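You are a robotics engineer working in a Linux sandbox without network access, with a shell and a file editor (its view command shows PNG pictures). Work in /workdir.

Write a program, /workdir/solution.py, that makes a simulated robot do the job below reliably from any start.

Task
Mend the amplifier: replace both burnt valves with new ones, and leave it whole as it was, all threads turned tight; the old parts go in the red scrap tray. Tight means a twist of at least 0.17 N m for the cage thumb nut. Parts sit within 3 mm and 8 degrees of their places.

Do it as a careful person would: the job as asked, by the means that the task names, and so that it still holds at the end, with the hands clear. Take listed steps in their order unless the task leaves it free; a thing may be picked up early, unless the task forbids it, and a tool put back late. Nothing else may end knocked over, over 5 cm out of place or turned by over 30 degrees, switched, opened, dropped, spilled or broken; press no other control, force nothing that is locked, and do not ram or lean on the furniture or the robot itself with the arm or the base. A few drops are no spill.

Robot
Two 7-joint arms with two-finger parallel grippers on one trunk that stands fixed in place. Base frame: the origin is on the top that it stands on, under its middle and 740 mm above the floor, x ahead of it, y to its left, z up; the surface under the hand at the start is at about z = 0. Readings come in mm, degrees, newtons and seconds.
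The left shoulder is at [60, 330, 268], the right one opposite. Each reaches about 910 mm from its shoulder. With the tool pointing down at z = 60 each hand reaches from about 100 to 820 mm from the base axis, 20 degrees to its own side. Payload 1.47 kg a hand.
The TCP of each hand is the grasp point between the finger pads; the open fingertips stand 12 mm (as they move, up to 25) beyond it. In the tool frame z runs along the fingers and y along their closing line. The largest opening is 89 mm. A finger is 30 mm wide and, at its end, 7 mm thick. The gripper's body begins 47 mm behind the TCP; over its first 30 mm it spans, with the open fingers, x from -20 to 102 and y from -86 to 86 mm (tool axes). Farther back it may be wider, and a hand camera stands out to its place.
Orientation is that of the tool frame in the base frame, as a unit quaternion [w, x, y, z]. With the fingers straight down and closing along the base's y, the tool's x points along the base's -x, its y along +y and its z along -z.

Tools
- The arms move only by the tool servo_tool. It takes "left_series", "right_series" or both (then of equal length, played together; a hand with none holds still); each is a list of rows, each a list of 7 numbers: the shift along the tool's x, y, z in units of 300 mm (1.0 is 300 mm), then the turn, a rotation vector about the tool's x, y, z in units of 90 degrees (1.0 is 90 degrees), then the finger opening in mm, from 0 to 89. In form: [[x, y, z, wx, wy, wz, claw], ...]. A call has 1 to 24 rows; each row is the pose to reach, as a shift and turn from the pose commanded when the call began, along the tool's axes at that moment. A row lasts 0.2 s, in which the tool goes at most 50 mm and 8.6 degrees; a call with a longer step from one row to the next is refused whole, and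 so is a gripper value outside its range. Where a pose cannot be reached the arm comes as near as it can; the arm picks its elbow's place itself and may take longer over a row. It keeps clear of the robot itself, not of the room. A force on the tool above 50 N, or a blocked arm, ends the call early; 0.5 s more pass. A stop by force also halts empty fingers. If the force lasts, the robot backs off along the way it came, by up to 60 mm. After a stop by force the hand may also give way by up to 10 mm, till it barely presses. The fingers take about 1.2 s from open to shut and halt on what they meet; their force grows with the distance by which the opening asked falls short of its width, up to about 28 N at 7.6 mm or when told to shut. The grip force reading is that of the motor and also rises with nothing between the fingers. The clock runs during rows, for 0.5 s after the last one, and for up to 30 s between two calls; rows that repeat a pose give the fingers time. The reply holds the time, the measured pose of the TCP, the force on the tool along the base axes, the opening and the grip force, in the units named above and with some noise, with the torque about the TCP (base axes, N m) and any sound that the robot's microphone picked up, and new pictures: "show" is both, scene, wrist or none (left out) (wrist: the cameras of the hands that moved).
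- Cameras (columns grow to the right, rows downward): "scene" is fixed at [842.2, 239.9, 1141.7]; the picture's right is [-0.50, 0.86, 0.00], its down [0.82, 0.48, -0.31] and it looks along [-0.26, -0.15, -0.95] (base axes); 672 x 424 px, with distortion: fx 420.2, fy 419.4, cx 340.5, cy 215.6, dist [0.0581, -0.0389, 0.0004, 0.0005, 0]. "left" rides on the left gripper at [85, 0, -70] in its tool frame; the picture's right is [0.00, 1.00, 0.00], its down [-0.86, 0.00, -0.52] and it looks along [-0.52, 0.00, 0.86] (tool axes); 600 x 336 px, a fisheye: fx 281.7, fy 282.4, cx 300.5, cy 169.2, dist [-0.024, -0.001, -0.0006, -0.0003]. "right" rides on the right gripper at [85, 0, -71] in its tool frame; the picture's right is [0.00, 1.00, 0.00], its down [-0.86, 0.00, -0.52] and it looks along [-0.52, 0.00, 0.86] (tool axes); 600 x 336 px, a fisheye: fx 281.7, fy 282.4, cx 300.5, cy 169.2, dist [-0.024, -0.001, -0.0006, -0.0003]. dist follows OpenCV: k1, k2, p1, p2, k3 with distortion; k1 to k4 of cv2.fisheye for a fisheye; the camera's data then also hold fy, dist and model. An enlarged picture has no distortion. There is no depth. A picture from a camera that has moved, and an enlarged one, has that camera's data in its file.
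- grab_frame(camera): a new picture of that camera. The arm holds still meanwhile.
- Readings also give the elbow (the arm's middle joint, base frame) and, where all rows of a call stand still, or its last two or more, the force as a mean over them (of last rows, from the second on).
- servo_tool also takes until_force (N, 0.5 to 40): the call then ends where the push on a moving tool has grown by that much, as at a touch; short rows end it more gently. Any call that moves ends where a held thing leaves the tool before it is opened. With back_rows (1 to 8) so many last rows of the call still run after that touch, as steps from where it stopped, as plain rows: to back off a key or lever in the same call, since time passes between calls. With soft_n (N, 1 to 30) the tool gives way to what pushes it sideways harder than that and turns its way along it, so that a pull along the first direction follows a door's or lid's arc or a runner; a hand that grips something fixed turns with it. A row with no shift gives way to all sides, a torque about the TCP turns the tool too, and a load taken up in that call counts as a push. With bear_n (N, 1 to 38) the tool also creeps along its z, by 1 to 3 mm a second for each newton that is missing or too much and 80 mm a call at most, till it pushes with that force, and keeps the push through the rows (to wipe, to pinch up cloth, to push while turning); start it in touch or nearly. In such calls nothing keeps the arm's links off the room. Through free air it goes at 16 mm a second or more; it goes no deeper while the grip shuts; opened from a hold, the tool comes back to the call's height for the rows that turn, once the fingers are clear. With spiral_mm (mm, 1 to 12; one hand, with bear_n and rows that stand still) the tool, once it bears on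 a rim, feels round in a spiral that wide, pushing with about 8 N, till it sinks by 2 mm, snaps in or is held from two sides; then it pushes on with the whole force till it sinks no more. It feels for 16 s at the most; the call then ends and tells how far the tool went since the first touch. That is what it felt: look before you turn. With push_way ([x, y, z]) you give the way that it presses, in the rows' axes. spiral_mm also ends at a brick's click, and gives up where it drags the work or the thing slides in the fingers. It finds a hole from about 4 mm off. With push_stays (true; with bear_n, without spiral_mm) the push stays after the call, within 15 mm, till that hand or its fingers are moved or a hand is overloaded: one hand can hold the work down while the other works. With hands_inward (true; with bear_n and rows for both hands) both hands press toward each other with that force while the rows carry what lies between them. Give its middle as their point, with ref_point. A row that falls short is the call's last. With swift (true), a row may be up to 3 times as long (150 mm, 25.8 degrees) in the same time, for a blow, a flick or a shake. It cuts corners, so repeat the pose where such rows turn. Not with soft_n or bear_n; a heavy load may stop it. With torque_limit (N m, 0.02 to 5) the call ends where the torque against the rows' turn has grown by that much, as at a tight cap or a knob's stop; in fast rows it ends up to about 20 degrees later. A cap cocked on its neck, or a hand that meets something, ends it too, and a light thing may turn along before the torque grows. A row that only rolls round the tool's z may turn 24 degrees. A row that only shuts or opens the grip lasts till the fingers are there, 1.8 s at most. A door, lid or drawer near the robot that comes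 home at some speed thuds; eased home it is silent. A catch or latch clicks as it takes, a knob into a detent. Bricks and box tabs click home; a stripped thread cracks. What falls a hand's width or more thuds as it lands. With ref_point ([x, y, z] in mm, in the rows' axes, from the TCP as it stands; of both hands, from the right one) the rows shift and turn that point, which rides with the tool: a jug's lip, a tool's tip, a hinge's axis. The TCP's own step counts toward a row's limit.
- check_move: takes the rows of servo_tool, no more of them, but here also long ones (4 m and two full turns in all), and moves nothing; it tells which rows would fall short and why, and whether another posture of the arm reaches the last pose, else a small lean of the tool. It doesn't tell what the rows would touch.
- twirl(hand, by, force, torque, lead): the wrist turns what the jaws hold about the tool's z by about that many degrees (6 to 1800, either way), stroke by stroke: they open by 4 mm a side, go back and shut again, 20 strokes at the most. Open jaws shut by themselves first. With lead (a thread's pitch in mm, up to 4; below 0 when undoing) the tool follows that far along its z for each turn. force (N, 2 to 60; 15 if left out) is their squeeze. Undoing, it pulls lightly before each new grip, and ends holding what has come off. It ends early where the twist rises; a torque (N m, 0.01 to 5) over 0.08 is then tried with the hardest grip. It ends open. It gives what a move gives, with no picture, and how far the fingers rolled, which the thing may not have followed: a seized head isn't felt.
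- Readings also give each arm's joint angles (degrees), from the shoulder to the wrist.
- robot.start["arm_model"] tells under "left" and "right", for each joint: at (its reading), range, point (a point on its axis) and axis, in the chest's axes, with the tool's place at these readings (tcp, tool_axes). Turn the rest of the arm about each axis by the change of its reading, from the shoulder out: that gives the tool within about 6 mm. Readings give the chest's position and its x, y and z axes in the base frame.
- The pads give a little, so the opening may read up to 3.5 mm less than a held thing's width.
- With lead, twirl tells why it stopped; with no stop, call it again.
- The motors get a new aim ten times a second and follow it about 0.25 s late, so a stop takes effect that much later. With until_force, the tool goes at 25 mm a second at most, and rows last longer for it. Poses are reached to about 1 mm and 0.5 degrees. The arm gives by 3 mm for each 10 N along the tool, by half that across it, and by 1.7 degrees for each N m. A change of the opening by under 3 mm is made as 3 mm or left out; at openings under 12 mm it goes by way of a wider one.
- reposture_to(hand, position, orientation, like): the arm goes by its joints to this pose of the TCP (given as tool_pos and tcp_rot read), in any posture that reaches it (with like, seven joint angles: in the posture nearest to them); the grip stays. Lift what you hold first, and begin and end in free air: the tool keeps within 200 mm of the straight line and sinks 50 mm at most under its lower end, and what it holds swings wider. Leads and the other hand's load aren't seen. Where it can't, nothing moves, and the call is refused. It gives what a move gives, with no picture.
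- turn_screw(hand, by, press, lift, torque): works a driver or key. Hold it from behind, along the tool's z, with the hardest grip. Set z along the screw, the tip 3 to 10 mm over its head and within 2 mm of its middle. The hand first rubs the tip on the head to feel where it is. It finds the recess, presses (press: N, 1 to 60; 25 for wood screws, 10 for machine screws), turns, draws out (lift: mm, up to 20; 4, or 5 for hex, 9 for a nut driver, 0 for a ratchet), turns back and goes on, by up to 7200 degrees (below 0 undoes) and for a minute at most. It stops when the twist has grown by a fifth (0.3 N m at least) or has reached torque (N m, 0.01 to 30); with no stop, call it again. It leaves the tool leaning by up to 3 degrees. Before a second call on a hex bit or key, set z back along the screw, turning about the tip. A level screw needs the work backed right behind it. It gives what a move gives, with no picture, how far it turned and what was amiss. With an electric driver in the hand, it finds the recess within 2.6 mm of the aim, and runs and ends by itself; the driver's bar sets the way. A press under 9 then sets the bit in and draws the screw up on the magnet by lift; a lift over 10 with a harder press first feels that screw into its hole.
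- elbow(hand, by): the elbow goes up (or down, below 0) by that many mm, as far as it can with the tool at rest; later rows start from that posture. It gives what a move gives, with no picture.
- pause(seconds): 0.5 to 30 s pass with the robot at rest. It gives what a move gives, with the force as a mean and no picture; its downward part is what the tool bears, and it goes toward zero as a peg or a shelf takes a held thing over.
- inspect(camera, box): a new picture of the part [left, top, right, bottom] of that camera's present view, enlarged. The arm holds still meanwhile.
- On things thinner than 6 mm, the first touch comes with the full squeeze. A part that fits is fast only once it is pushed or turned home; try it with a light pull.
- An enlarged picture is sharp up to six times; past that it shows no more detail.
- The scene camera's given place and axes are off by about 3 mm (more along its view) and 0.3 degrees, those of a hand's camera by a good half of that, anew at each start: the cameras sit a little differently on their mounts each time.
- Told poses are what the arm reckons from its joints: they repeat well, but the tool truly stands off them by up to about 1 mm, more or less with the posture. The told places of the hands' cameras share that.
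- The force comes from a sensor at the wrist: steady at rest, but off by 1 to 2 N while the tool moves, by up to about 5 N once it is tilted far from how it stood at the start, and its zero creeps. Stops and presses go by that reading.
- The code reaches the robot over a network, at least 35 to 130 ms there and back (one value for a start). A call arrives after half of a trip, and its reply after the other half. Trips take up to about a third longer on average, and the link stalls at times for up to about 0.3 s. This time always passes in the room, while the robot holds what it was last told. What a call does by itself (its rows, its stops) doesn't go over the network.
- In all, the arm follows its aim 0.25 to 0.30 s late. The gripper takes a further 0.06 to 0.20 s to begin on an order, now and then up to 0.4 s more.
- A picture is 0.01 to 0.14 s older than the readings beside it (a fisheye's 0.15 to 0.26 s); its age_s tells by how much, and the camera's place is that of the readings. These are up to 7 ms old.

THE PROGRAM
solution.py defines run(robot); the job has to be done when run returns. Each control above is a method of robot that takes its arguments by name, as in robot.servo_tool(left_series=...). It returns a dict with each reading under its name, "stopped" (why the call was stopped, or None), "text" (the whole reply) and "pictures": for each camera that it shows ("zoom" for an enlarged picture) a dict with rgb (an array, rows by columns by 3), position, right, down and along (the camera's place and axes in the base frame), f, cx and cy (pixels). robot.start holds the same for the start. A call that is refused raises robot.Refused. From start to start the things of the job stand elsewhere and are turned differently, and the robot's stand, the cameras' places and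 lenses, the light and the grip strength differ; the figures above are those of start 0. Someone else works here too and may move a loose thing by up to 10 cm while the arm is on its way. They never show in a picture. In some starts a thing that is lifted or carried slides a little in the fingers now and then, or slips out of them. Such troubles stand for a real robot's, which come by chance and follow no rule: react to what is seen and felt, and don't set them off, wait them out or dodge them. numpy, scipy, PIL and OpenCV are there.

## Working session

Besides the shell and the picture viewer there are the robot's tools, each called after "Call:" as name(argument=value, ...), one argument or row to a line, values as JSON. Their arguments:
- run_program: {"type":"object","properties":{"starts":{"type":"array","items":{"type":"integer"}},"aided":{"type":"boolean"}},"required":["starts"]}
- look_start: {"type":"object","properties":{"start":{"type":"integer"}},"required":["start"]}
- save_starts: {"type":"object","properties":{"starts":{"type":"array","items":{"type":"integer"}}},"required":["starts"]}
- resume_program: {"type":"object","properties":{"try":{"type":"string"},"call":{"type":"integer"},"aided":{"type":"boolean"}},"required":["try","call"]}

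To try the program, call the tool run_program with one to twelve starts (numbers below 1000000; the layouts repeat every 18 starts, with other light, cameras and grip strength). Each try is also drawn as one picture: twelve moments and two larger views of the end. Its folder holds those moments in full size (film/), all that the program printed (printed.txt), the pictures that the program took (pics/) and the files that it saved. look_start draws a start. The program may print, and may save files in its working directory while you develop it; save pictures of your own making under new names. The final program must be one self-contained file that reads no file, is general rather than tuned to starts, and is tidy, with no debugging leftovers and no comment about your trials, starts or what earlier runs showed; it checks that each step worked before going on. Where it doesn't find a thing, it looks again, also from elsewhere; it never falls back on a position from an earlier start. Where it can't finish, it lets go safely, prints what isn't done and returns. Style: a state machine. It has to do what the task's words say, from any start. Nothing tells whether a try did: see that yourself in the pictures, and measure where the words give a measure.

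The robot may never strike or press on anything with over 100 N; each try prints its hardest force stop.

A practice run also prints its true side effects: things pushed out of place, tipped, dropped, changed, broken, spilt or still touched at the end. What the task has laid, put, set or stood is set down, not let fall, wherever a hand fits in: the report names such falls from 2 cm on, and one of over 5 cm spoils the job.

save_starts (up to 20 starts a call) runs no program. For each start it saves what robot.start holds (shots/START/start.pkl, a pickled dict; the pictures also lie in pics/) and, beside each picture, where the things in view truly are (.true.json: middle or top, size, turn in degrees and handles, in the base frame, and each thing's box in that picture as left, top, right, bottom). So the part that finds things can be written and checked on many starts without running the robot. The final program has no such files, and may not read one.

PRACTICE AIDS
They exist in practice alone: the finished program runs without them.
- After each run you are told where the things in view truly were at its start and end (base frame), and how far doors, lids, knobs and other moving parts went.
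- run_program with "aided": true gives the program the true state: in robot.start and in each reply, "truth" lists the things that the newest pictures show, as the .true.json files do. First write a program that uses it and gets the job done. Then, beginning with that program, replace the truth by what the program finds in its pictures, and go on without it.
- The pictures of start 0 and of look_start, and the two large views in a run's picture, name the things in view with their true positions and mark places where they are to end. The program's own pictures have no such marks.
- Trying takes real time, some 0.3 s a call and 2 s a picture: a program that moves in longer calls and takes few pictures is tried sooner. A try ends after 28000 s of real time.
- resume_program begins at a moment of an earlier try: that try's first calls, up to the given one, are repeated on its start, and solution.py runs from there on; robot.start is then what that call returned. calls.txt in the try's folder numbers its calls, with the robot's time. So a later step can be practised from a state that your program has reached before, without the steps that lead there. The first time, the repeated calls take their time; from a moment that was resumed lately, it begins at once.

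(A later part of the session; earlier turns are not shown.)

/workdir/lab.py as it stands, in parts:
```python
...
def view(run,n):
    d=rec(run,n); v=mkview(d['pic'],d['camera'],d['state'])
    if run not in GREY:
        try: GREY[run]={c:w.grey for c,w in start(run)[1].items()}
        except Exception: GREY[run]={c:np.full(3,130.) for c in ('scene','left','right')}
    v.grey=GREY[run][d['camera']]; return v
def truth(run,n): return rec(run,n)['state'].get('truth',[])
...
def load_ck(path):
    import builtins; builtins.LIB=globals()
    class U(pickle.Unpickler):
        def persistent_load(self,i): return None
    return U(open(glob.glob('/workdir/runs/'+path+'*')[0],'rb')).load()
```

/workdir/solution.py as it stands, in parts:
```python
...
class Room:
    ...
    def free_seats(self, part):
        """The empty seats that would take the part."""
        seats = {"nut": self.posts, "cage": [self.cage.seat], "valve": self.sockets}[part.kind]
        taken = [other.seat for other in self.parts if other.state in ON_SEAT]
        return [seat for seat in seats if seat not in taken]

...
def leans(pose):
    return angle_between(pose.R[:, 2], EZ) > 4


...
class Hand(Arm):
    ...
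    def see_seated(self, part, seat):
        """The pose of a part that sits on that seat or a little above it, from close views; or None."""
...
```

```bash
cd /workdir; sed -n 381,740p src/i_job.py
```

```text
            return "take_nut_edge"
        nut.rise = rise
        if norm(held.p - EZ * NUT_GRIP) > 2.5 or angle_between(held.R[:, 2], -EZ) > 3.5:
            hand.let_go("started", 45, 8)
            return "choose"
        nut.state, hand.load = "started", None
        return "screw_down"

    def take_nut_edge(self):
        """A nut that slides over its thread is upside down. Takes it anew so that a part of it stands out sideways."""
        hand, nut = self.left, self.part
        pose = flat_pose(*(hand.pose * nut.hold).p[:2], hand.aim.yaw + 180, CAGE_TOP)
        hand.let_go("fitted", 15, 10)
        hand.take(nut, pose, by_the_edge(pose, 4), NUT_WIDTH)
        hand.draw_out(20, 5)
        return "turn_nut_over"

    def turn_nut_over(self):
        """The right hand takes the nut by its faces and rolls half a turn."""
        giver, taker, nut = self.left, self.right, self.part
        giver.fly(TURNOVER * nut.hold.inverse())
        giver.see_load()
        pose, tips = giver.pose * nut.hold, PAD_HALF + nut.hold(EZ * NUT_HEIGHT / 2)[0] + FINGER_GAP
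        if tips > 9.5:
            raise Setback("too little of the thumb nut stands out")
        tool = pose * Pose((tips + fingertip(NUT_HEIGHT), 0, NUT_HEIGHT / 2), axes_from(-EX, EY))
        taker.fly(tool.advanced(-45), NUT_HEIGHT + 14)
        taker.take_over(nut, pose, tool, NUT_HEIGHT)
        taker.play(taker.rolls(taker.aim, math.copysign(180, sum(taker.roll_room())), taker.claw))
        nut.hold *= Pose(EZ * NUT_HEIGHT, turn(EX, 180))
        self.purpose = "turn_over"
        return "take_nut_back"

    def take_nut_back(self):
        giver, taker, nut = self.right, self.left, self.part
        giver.fly(TURNOVER * nut.hold.inverse())
        pose, reach = giver.pose * nut.hold, nut.hold.p[2] - fingertip(NUT_HEIGHT) - FINGER_GAP
        taker.fly(by_the_edge(pose, reach).advanced(-45), NUT_WIDTH + 14)
        seen = taker.sight(nut, pose, [3, 4, 0, 0, 0, 0])
        giver.check_load()
        if seen is None:
            raise Setback("the thumb nut is not seen in the right hand")
        aside = (seen.p - pose.p) @ pose.R[:, 1] * pose.R[:, 1]
        taker.take_over(nut, seen, by_the_edge(pose.moved(aside), reach), NUT_WIDTH)
        giver.go_home()
        return "choose"

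    def tighten_nut(self):
        self.grasp_nut(1)
        return "screw_down"

    def screw_down(self):
        """Runs the nut down in quick strokes until it is snug, then tightens it slowly."""
        hand, nut = self.left, self.part
        for _ in range(12):
            if abs(hand.grip(NUT_SHUT) - NUT_WIDTH) > 3:
                nut.state, nut.pose = "missing", self.room.where(nut)
                raise Setback("the fingers have lost the thumb nut")
            start, to_go = hand.aim, hand.pose.p[2] - (CAGE_TOP + NUT_GRIP + 0.5)
            lead = float(np.clip(to_go, 0, PITCH * self.stroke / 360))
            snug = hand.play(hand.rolls(start, self.stroke, NUT_SHUT, lead), swift=True, torque_limit=SNUG)
            if snug and hand.wrench():
                nut.state, nut.rise = "mended", 0.0
                hand.grip(NUT_GAPE)
                hand.move(hand.aim.advanced(-45))
                return "check_seat"
            turned = (start.yaw - hand.aim.yaw + 5) % 360 - 5
            nut.rise = max(0.0, nut.rise - PITCH * turned / 360)
            end = start * Pose(EZ * lead * turned / self.stroke, turn(EZ, turned))
            hand.play([(hand.aim, NUT_GAPE), (end, NUT_GAPE)] + hand.rolls(end, -turned, NUT_GAPE))
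        nut.state = "fitted"
        raise Setback("the thumb nut does not get tight")

    # ---- burnt valves

    def pull_valve(self):
        hand, room, valve = self.left, self.room, self.part
        pose = room.where(valve)
        side = hand.easiest(pose.p, (pose.yaw + 90, pose.yaw - 90))[0] - pose.yaw
        self.right.go_home()
        hand.fly(from_above(pose, VALVE_GRIP + 75, side), 44)
        fit = fit_outline([hand.camera.close_up(room.amplifier(EZ * DECK), 130)], amplifier_outline(False),
                          room.amplifier, [2, 2, 0, 0, 0, 1], room.boxes_above(TRANSFORMER_TOP + 5), fine=0.8)
        if fit.support < 0.35 or norm(fit.pose.p - room.amplifier.p) > 2.5:
            self.measured = False
            raise Setback("the amplifier is not where it was")
        hand.take(valve, pose, from_above(pose, VALVE_GRIP, side), GLASS_WIDTH)
        hand.draw_out(27, 3)
        hand.move(hand.aim.advanced(-105), step=30)
        return "choose"

    def see_tray(self):
        """Looks at the tray anew, and returns that view."""
        room = self.room
        view = self.left.look(room.tray(EZ * 15), 150, 300, None, 12)
        near = seek_outline([view], tray_outline, room.tray, 24, 4, 2.0)
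        fit = fit_outline([view], tray_outline, near, [4, 4, 0, 0, 0, 2], fine=1.0)
        if fit.support * fit.seen < 0.4:
            raise Setback("the tray is not where it was")
        room.tray = fit.pose
        return view

    def scrap(self):
        hand, room = self.left, self.room
        hand.see_load()
        self.see_tray()
        options, others = [], [other.box(other.pose) for other in room.burnt if other.state == "scrapped"]
        for x, y, yaw in itertools.product(range(-50, 51, 10), range(-70, 71, 10), range(0, 360, 15)):
            spine = flat_pose(x, y, yaw)(np.outer((-14, 0, 25, 50), EX))
            to_walls = np.min((71, 96) - np.abs(spine[:, :2]))
            spare = min(to_walls, distance_to(others, room.tray(spine) + EZ * 18).min()) - 16
            if spare > 6:
                place = room.tray * flat_pose(x, y, yaw)
                inward = wrap(place.yaw + 180 - hand.outward(place.p))
                options.append((max(inward / 40, -inward / 12) - min(spare, 24) / 5, *place.p[:2], place.yaw))
        hand.lay_down(options, TRAY_FLOOR, "scrapped")
        return "check_tray"

    def check_tray(self):
        """Counts the valves in the tray and notes how they lie."""
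        room, view, poses = self.room, self.see_tray(), []
        for merit, near in Plan([view], room.tray.p, 120, 3.0).locate(base_pattern(TRAY_FLOOR), [0], 5, 28):
            if merit > 0.1 and room.in_tray(near.p) and len(poses) < len(room.burnt):
                pose = fit_loose_valve([view], near.p + EZ * TRAY_FLOOR, [])
                if pose and all(norm(pose.p - other.p) > 22 for other in poses):
                    poses.append(pose)
        for valve in room.burnt:
            if valve.state == "scrapped":
                valve.state, valve.pose = ("scrapped", poses.pop()) if poses else ("missing", valve.pose)
        return "choose"

    # ---- new valves, and valves that lie

    def fetch_standing(self):
        room, valve = self.room, self.part
        hand = self.nearest(valve.pose.p)[0]
        hand.other.go_home()
        hand.fly(from_above(valve.pose, VALVE_GRIP + 55, hand.outward(valve.pose.p) - valve.pose.yaw), 60)
        pose = hand.circle(valve.pose, room.boxes(valve), [3, 3, 0, 3, 3, 0])
        if pose is None:
            valve.state = "missing"
            return "choose"
        tool, self.socket = hand.top_grip(valve, pose)
        self.purpose = "plug" if self.socket else "set_aside"
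        hand.fly(tool.advanced(-55), GLASS_WIDTH + 14)
        hand.take(valve, pose, tool, GLASS_WIDTH)
        hand.draw_out(24, 5)
        hand.move(hand.aim.moved(EZ * 60), step=30)
        return "choose"

    def fetch_lying(self):
        """Decides how to get at a valve: take it as it is wanted, roll it clear first, or move it to open table."""
        valve, hands = self.part, self.nearest(self.part.pose.p)
        ways = [(self.left, FIRM, "scrap") if valve in self.room.burnt else (hands[0], PASSING, "hand_over")]
        ways += [(hand, uses, "set_aside") for uses in (FIRM, ("pinch",)) for hand in hands]
        for self.hand, uses, self.purpose in ways:
            self.grip = self.hand.lying_grip(valve, valve.pose, uses, WIDE_GAPE)
            self.stroke = not self.grip and valve.rolls < 4 and self.hand.rolling_stroke(valve, uses)
            if self.stroke:
                return "roll_away"
            self.grip = self.grip or self.hand.lying_grip(valve, valve.pose, uses, NARROW_GAPE)
            if self.grip:
                return "pick_up"
        raise Setback(f"the {valve.name} lies where no hand can take it")

    def hover(self, tool, claw):
        """Goes to that pose by a lying valve and returns how the valve has shifted, or None if it is gone."""
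        hand, valve = self.hand, self.part
        hand.other.go_home()
        hand.fly(tool, 55)
        pose = hand.sight(valve, valve.pose, [0, 3, 3, 4, 0, 0])
        if pose is None:
            valve.state = "missing"
            return None
        hand.grip(claw)
        shift, valve.pose = pose * valve.pose.inverse(), pose
        return shift

    def pick_up(self):
        hand, valve, (tool, width, gape) = self.hand, self.part, self.grip
        shift = self.hover(tool.advanced(-60), gape)
        if shift:
            hand.take(valve, valve.pose, shift * tool, width - 0.4)
            hand.move(hand.aim.advanced(-40), step=10)
        return "choose"

    def roll_away(self):
        """Rolls a valve off what it lies against, under the fingertips."""
        hand, valve, (tool, way) = self.hand, self.part, self.stroke
        valve.rolls += 1
        shift = self.hover(tool.moved(EZ * 50), 12)
        if shift is None:
            return "choose"
        tool = shift * tool
        hand.line_up(tool.moved(EZ * 8))
        if not hand.feel(tool.moved(-EZ * 4), 2):
            raise Setback(f"the fingertips do not meet the {valve.name}")
        hand.go(hand.aim.moved(way * 2 * ROLL), step=4, rest=2, bear_n=3)
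        hand.move(hand.aim.moved(EZ * 8), step=2)
        hand.move(hand.aim.moved(EZ * 40))
        valve.pose = valve.pose.moved(way * ROLL)
        return "find_again"

    def set_aside(self):
        """Lays a valve on open table, where the hand that is to have it can take it well."""
        hand, room, valve = self.hand, self.room, self.part
        taker, uses = (self.left, FIRM) if valve in room.burnt else (hand, PASSING)

        @functools.cache
        def suits(x, y, yaw):
            poses = [flat_pose(x, y, yaw) * resting_valve(-2, 0).moved(EY * roll) for roll in (-12, 12)]
            return all(taker.lying_grip(valve, pose, uses, WIDE_GAPE) for pose in poses)

        here, cells, options = hand.pose * valve.hold, room.floor_cells[::3, ::3].reshape(-1, 3), []
        floor_room = room.floor_room()
        cells = np.array([cell for cell in cells[floor_room(cells) > 30]
                          if taker.span(cell) < min(660, taker.other.span(cell) - 30) and hand.span(cell) < 680])
        for yaw in range(0, 360, 20) if len(cells) else ():
            spares = floor_room(cells[:, None] + np.outer((-14, 20, 54), level(yaw))).min(1)
            options += [(norm(cell - here.p) / 100 - min(spare, 75) / 10 + max(0, 380 - hand.span(cell)) / 40
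                         + abs(wrap(yaw + 180 - taker.outward(cell))) / 90, *cell[:2], yaw)
                        for cell, spare in zip(cells, spares) if spare > 34]
        hand.other.go_home()
        hand.go_home()
        hand.lay_down(options, 0, "loose", suits)
        return "find_again"

    def hand_over(self):
        """One hand holds the valve up by its base; the other finds its stripe and takes it by the top."""
        giver, taker, valve = self.hand, self.hand.other, self.part
        rolled = rolled_for(valve.hold)
        giver.fly(HANDOVERS[giver.side] * rolled * valve.hold.inverse())
        giver.see_load()
        pose = giver.pose * valve.hold
        taker.fly(from_above(pose * rolled.inverse(), VALVE_GRIP + 55, 0), 60)
        pose = taker.circle(pose, [], [3, 3, 3, 3, 3, 0])
        giver.check_load()
        if pose is None:
            raise Setback("the valve's stripe is not seen")
        tool, self.socket = taker.top_grip(valve, pose)
        taker.fly(tool.advanced(-55), GLASS_WIDTH + 14)
        taker.take_over(valve, pose, tool, GLASS_WIDTH)
        self.purpose = "plug" if self.socket else "set_aside"
        giver.go_home()
        return "choose"

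    def plug(self):
        hand, room, valve = self.hand, self.room, self.part
        seat = room.amplifier * self.socket
        hand.other.go_home()
        hand.fly((seat * valve.hold.inverse()).moved(EZ * 125))
        hand.see_load()
        tool = seat * valve.hold.inverse()
        hand.move(tool.moved(EZ * 125))
        hand.move(tool.moved(EZ * 70), step=20, rest=2)
        rim = seat.moved(EZ * (SOCKET_TOP - SEATED_HEIGHT))
        fit = fit_outline([hand.camera.close_up(rim.p, 28)], socket_outline, rim, [5, 5, 0, 0, 0, 2], fine=0.3)
        if fit.support < 0.5:
            hand.move(tool.moved(EZ * 125))
            raise Setback("the socket is not where it was")
        seat = seat.moved(fit.pose.p - rim.p)
        self.measured &= norm(fit.pose.p - rim.p) < 2
        snaps, idle_twist = self.link.snaps, hand.torque[2]
        if hand.lower_onto(seat) and self.link.snaps == snaps:
            hand.push_down(27, tool.p[2] - 1, idle_twist)
        home = self.link.snaps > snaps
        if not home and hand.height_over(seat) > 5.5:
            hand.draw_out(20, 4)
            hand.move(tool.moved(EZ * 125), step=20)
            self.purpose = "set_aside"
            raise Setback("the new valve does not go into its socket")
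        valve.seat = self.socket
        hand.let_go("mended" if home else "started", 75, 12)
        return "check_seat" if home else "choose"

    def press_valve(self):
        """Presses a valve that has not snapped in on its top, with shut fingertips, and feels how high it ends."""
        hand, valve, snaps = self.left, self.part, self.link.snaps
        self.hand = hand
        seat = self.room.amplifier * valve.seat
        side = hand.easiest(seat.p, (seat.yaw, seat.yaw + 180))[0] - seat.yaw
        tool = from_above(seat, VALVE_TOP + fingertip(SHUT), side)
        self.right.go_home()
        pose = hand.see_seated(valve, seat)
        if pose is None:
            valve.state, valve.pose = "missing", seat
            return "choose"
        if leans(pose):
            self.reopen(valve.seat, pose)
            return "choose"
        hand.fly(tool.moved(EZ * 45), 44)
        hand.grip(SHUT)
        hand.line_up(tool.moved(EZ * 18))
        hand.feel(tool.moved(-EZ * 4), 3, 2.5)
        hand.push_down(40, tool.p[2] - 3)
        rise = hand.pose.p[2] - tool.p[2]
        hand.go(tool.moved(EZ * 15), step=5)
        hand.grip(44)
        hand.move(tool.moved(EZ * 45))
        if self.link.snaps == snaps and abs(rise) > 2:
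            valve.state, valve.pose = "missing", seat
            raise Setback("the new valve does not go home")
        valve.state = "mended"
        return "check_seat"

    # ---- setbacks, and the end

    def recover(self):
        """Draws back, and doubts more with each setback on the same part."""
        part, self.measured = self.part, False
        if part:
            part.misses += 1
            if part.state in ("loose", "stray", "standing"):
                part.state = "missing"
            elif part.state == "held" and part.misses % 3 == 0:
                self.purpose = "set_aside"
        for hand in self.hands:
            hand.withdraw()
        return "choose" if self.left.load is self.room.cage and part.misses % 2 else "survey"

    def give_up(self):
        for self.hand in self.hands:
            self.hand.withdraw()
            self.part = self.hand.load
            if self.part and self.part.kind == "valve":
                self.set_aside()
            elif self.part:
                self.park()
        return "finish"

    def lower_loads(self):
        """Lets a load that finds no place straight down onto whatever is beneath it."""
        for hand in self.hands:
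            if hand.load and hand.feel(hand.aim.moved(-EZ * hand.aim.p[2]), 3):
                hand.let_go("loose", 60)
        return "finish"

    def finish(self):
        for hand in self.hands:
            hand.try_flight(hand.home, 89)
        return "report"

    def report(self):
        undone = [f"{part.name} ({part.state})" for part in self.room.parts if part.state not in ("mended", "scrapped")]
        print("Not done: " + ", ".join(undone) if undone else "The amplifier is mended.")
        return None


def run(robot):
    job, state = Job(robot), "survey"
    while state:
        state = job.step(state)
```

```bash
cd /workdir; cat t49.py; cat lab.py | head -60; head -30 solution.py; grep -n -i "truth\|open(\|pickle\|dbg\|trace" solution.py
```

```text
from lab import *
ims=[rec('035_start144',n)['pic']['rgb'] for n in (376,408,410,779,781,783)]
ims=[cv2.resize(np.asarray(i),(420,int(420*i.shape[0]/i.shape[1]))) for i in ims]
h=max(i.shape[0] for i in ims); ims=[np.pad(i,((0,h-i.shape[0]),(0,0),(0,0))) for i in ims]
from PIL import Image
Image.fromarray(np.vstack([np.hstack(ims[:3]),np.hstack(ims[3:])])).save('v/lean.png')
print([t for t in truth('035_start144',410) if t['name']=='new valve'])
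job,_=load_ck('035_start144/ck_406_search_seats')
V=[view('035_start144',n) for n in (408,410)]
room=job.room; part=job.part
seat=room.amplifier*[s for s in room.free_seats(part) if norm(((room.amplifier*s).p-part.pose.p)[:2])<20][0]
screens=room.boxes_above(seat.p[2]+15,part)
for name,piv in (('tip',-44),('top',44)):
  for a in range(0,360,45):
    lean=Pose(EZ*piv,turn(level(a),10)).advanced(-piv)
    f=fit_outline(V,valve_outline,seat.moved(EZ*5)*lean,[3,3,7,4,4,0],screens)
    print(name,a,round(f.support,2),f.pose.p.round(1),f.pose.R[:,2].round(3))
import glob,pickle,sys,json,time,os
def use(*names):
    g=globals()
    for n in names: exec(compile(open(f'/workdir/src/{n}.py').read(),n,'exec'),g)
use(*[os.path.basename(f)[:-3] for f in sorted(glob.glob('/workdir/src/[a-z]_*.py'))])
MODEL=pickle.load(open('/workdir/shots/0/start.pkl','rb'))['arm_model']
def rundir(run): return sorted(glob.glob(f'/workdir/runs/{run}*'))[0]
def rec(run,n): return pickle.load(open(rundir(run)+f'/p{n:03d}.pkl','rb'))
def pics(run): return sorted(int(os.path.basename(f)[1:-4]) for f in glob.glob(rundir(run)+'/p[0-9]*.pkl'))
class Fake:
    def __init__(s,state): s.start=dict(state); s.start.setdefault('arm_model',MODEL)
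def arms_of(state):
    link=Link(Fake(state)); return {h:Arm(link,h) for h in HANDS}
def mkview(pic,cam,state):
    arms=arms_of(state); own=arms.get(cam)
    v=View(pic,own.pose if own else None,[b for a in arms.values() for b in a.shape(with_camera=a is not own)]); v.cam=cam
    return v
GREY={}
def view(run,n):
    d=rec(run,n); v=mkview(d['pic'],d['camera'],d['state'])
    if run not in GREY:
        try: GREY[run]={c:w.grey for c,w in start(run)[1].items()}
        except Exception: GREY[run]={c:np.full(3,130.) for c in ('scene','left','right')}
    v.grey=GREY[run][d['camera']]; return v
def truth(run,n): return rec(run,n)['state'].get('truth',[])
def ortho(v,A,z,xr,yr,res=0.25,tick=10):
    xs=np.arange(xr[0],xr[1],res); ys=np.arange(yr[1],yr[0],-res)
    X,Y=np.meshgrid(xs,ys); P=A(np.stack([X,Y,np.full_like(X,z)],-1))
    im=sample(v.rgb,v.project(P))[:,:,::-1].copy()
    for x in range(int(math.ceil(xr[0]/tick))*tick,int(xr[1]),tick):
        u=int((x-xr[0])/res); cv2.line(im,(u,0),(u,6),(0,255,0),1)
        if x%(2*tick)==0: cv2.putText(im,str(x),(u-10,18),0,.35,(0,255,0),1)
    for y in range(int(math.ceil(yr[0]/tick))*tick,int(yr[1]),tick):
        u=int((yr[1]-y)/res); cv2.line(im,(0,u),(6,u),(0,255,0),1)
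        if y%(2*tick)==0: cv2.putText(im,str(y),(8,u+4),0,.35,(0,255,0),1)
    return im
def grid(out,ims,cols,scale=1):
    rows=[]
    if scale!=1: ims=[cv2.resize(i,None,fx=scale,fy=scale,interpolation=cv2.INTER_AREA if scale<1 else cv2.INTER_CUBIC) for i in ims]
    for k in range(0,len(ims),cols):
        r=ims[k:k+cols]; h=max(i.shape[0] for i in r)
        rows.append(np.hstack([cv2.copyMakeBorder(i,0,h-i.shape[0]+2,0,2,0) for i in r]))
    w=max(r.shape[1] for r in rows)
    cv2.imwrite(out,np.vstack([cv2.copyMakeBorder(r,0,0,0,w-r.shape[1],0) for r in rows]))
def dots(v,P,im=None,col=(0,255,0),r=14):
    im=v.rgb[:,:,::-1].copy() if im is None else im
    for u in v.project(P):
        if np.all(np.abs(u)<5000): cv2.circle(im,(int(round(u[0]*16)),int(round(u[1]*16))),r,col,-1,cv2.LINE_AA,4)
    return im
def draw(v,outline,pose,im=None,col=(0,255,0),screens=()):
    P=pose(outline(pose.inverse()(v.pose.p))[:,:3])
    return dots(v,P[~hidden_by(list(screens)+v.screens,v.pose.p,P)],im,col)
def wire(v,boxes,im=None,col=(0,255,255)):
    im=v.rgb[:,:,::-1].copy() if im is None else im
    for pose,lo,hi in boxes:
        for ax in range(3):
            o=[k for k in range(3) if k!=ax]
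            for a in (lo,hi):
                for b in (lo,hi):
                    P=np.zeros((12,3)); P[:,ax]=np.linspace(lo[ax],hi[ax],12); P[:,o[0]]=a[o[0]]; P[:,o[1]]=b[o[1]]
"""Mends the amplifier: takes off the thumb nuts and the cage, scraps the two burnt valves, plugs in the new ones
with their stripes to the arrows, and puts the cage back under tight nuts.

Lengths are in mm, angles in degrees, forces in N. Things are found roughly by their colours and then exactly by
fitting their outlines to pictures. The state machine is the class Job, at the end."""

import collections
import copy
import functools
import itertools
import math

import cv2
import numpy as np
from scipy import ndimage, spatial
from scipy.spatial.transform import Rotation

EX, EY, EZ = np.eye(3)
HANDS = ("left", "right")


# ---------------------------------------------------------------- geometry

def vec(*values):
    return np.array(values, float)


def norm(v):
    return float(np.linalg.norm(v))

1945:            self.reopen(part.seat, pose)
1950:    def reopen(self, seat, pose):
1988:                    self.reopen(seat, pose)
2480:            self.reopen(valve.seat, pose)
```

```bash
cd /workdir; export OMP_NUM_THREADS=1; cat > t50.py <<'E'
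from lab import *
import time
job,_=load_ck('035_start144/ck_406_search_seats')
V=[view('035_start144',n) for n in (408,410)]
room=job.room; part=job.part; hand=job.left
hand.look_round=lambda *a,**k: V
print([ (t['name'],t.get('middle')) for t in truth('035_start144',410) if 'valve' in t['name']])
for s in room.free_seats(part):
    seat=room.amplifier*s
    t=time.time(); p=hand.see_seated(part,seat)
    print(seat.p.round(1), None if p is None else (p.p.round(1), p.R[:,2].round(3), leans(p)), round(time.time()-t,1))
E
python3 t50.py; cp solution.py old/solution_clean_a.py
```

```text
[('valve cage', None), ('new valve', None), ('new valve', None), ('burnt valve', None), ('burnt valve', None), ('valve block', None)]
[525.9 194.   84. ] None 0.9
[524.2 142.1  84. ] (array([517.3, 141.3,  86.3]), array([-0.181, -0.019,  0.983]), True) 1.0
```

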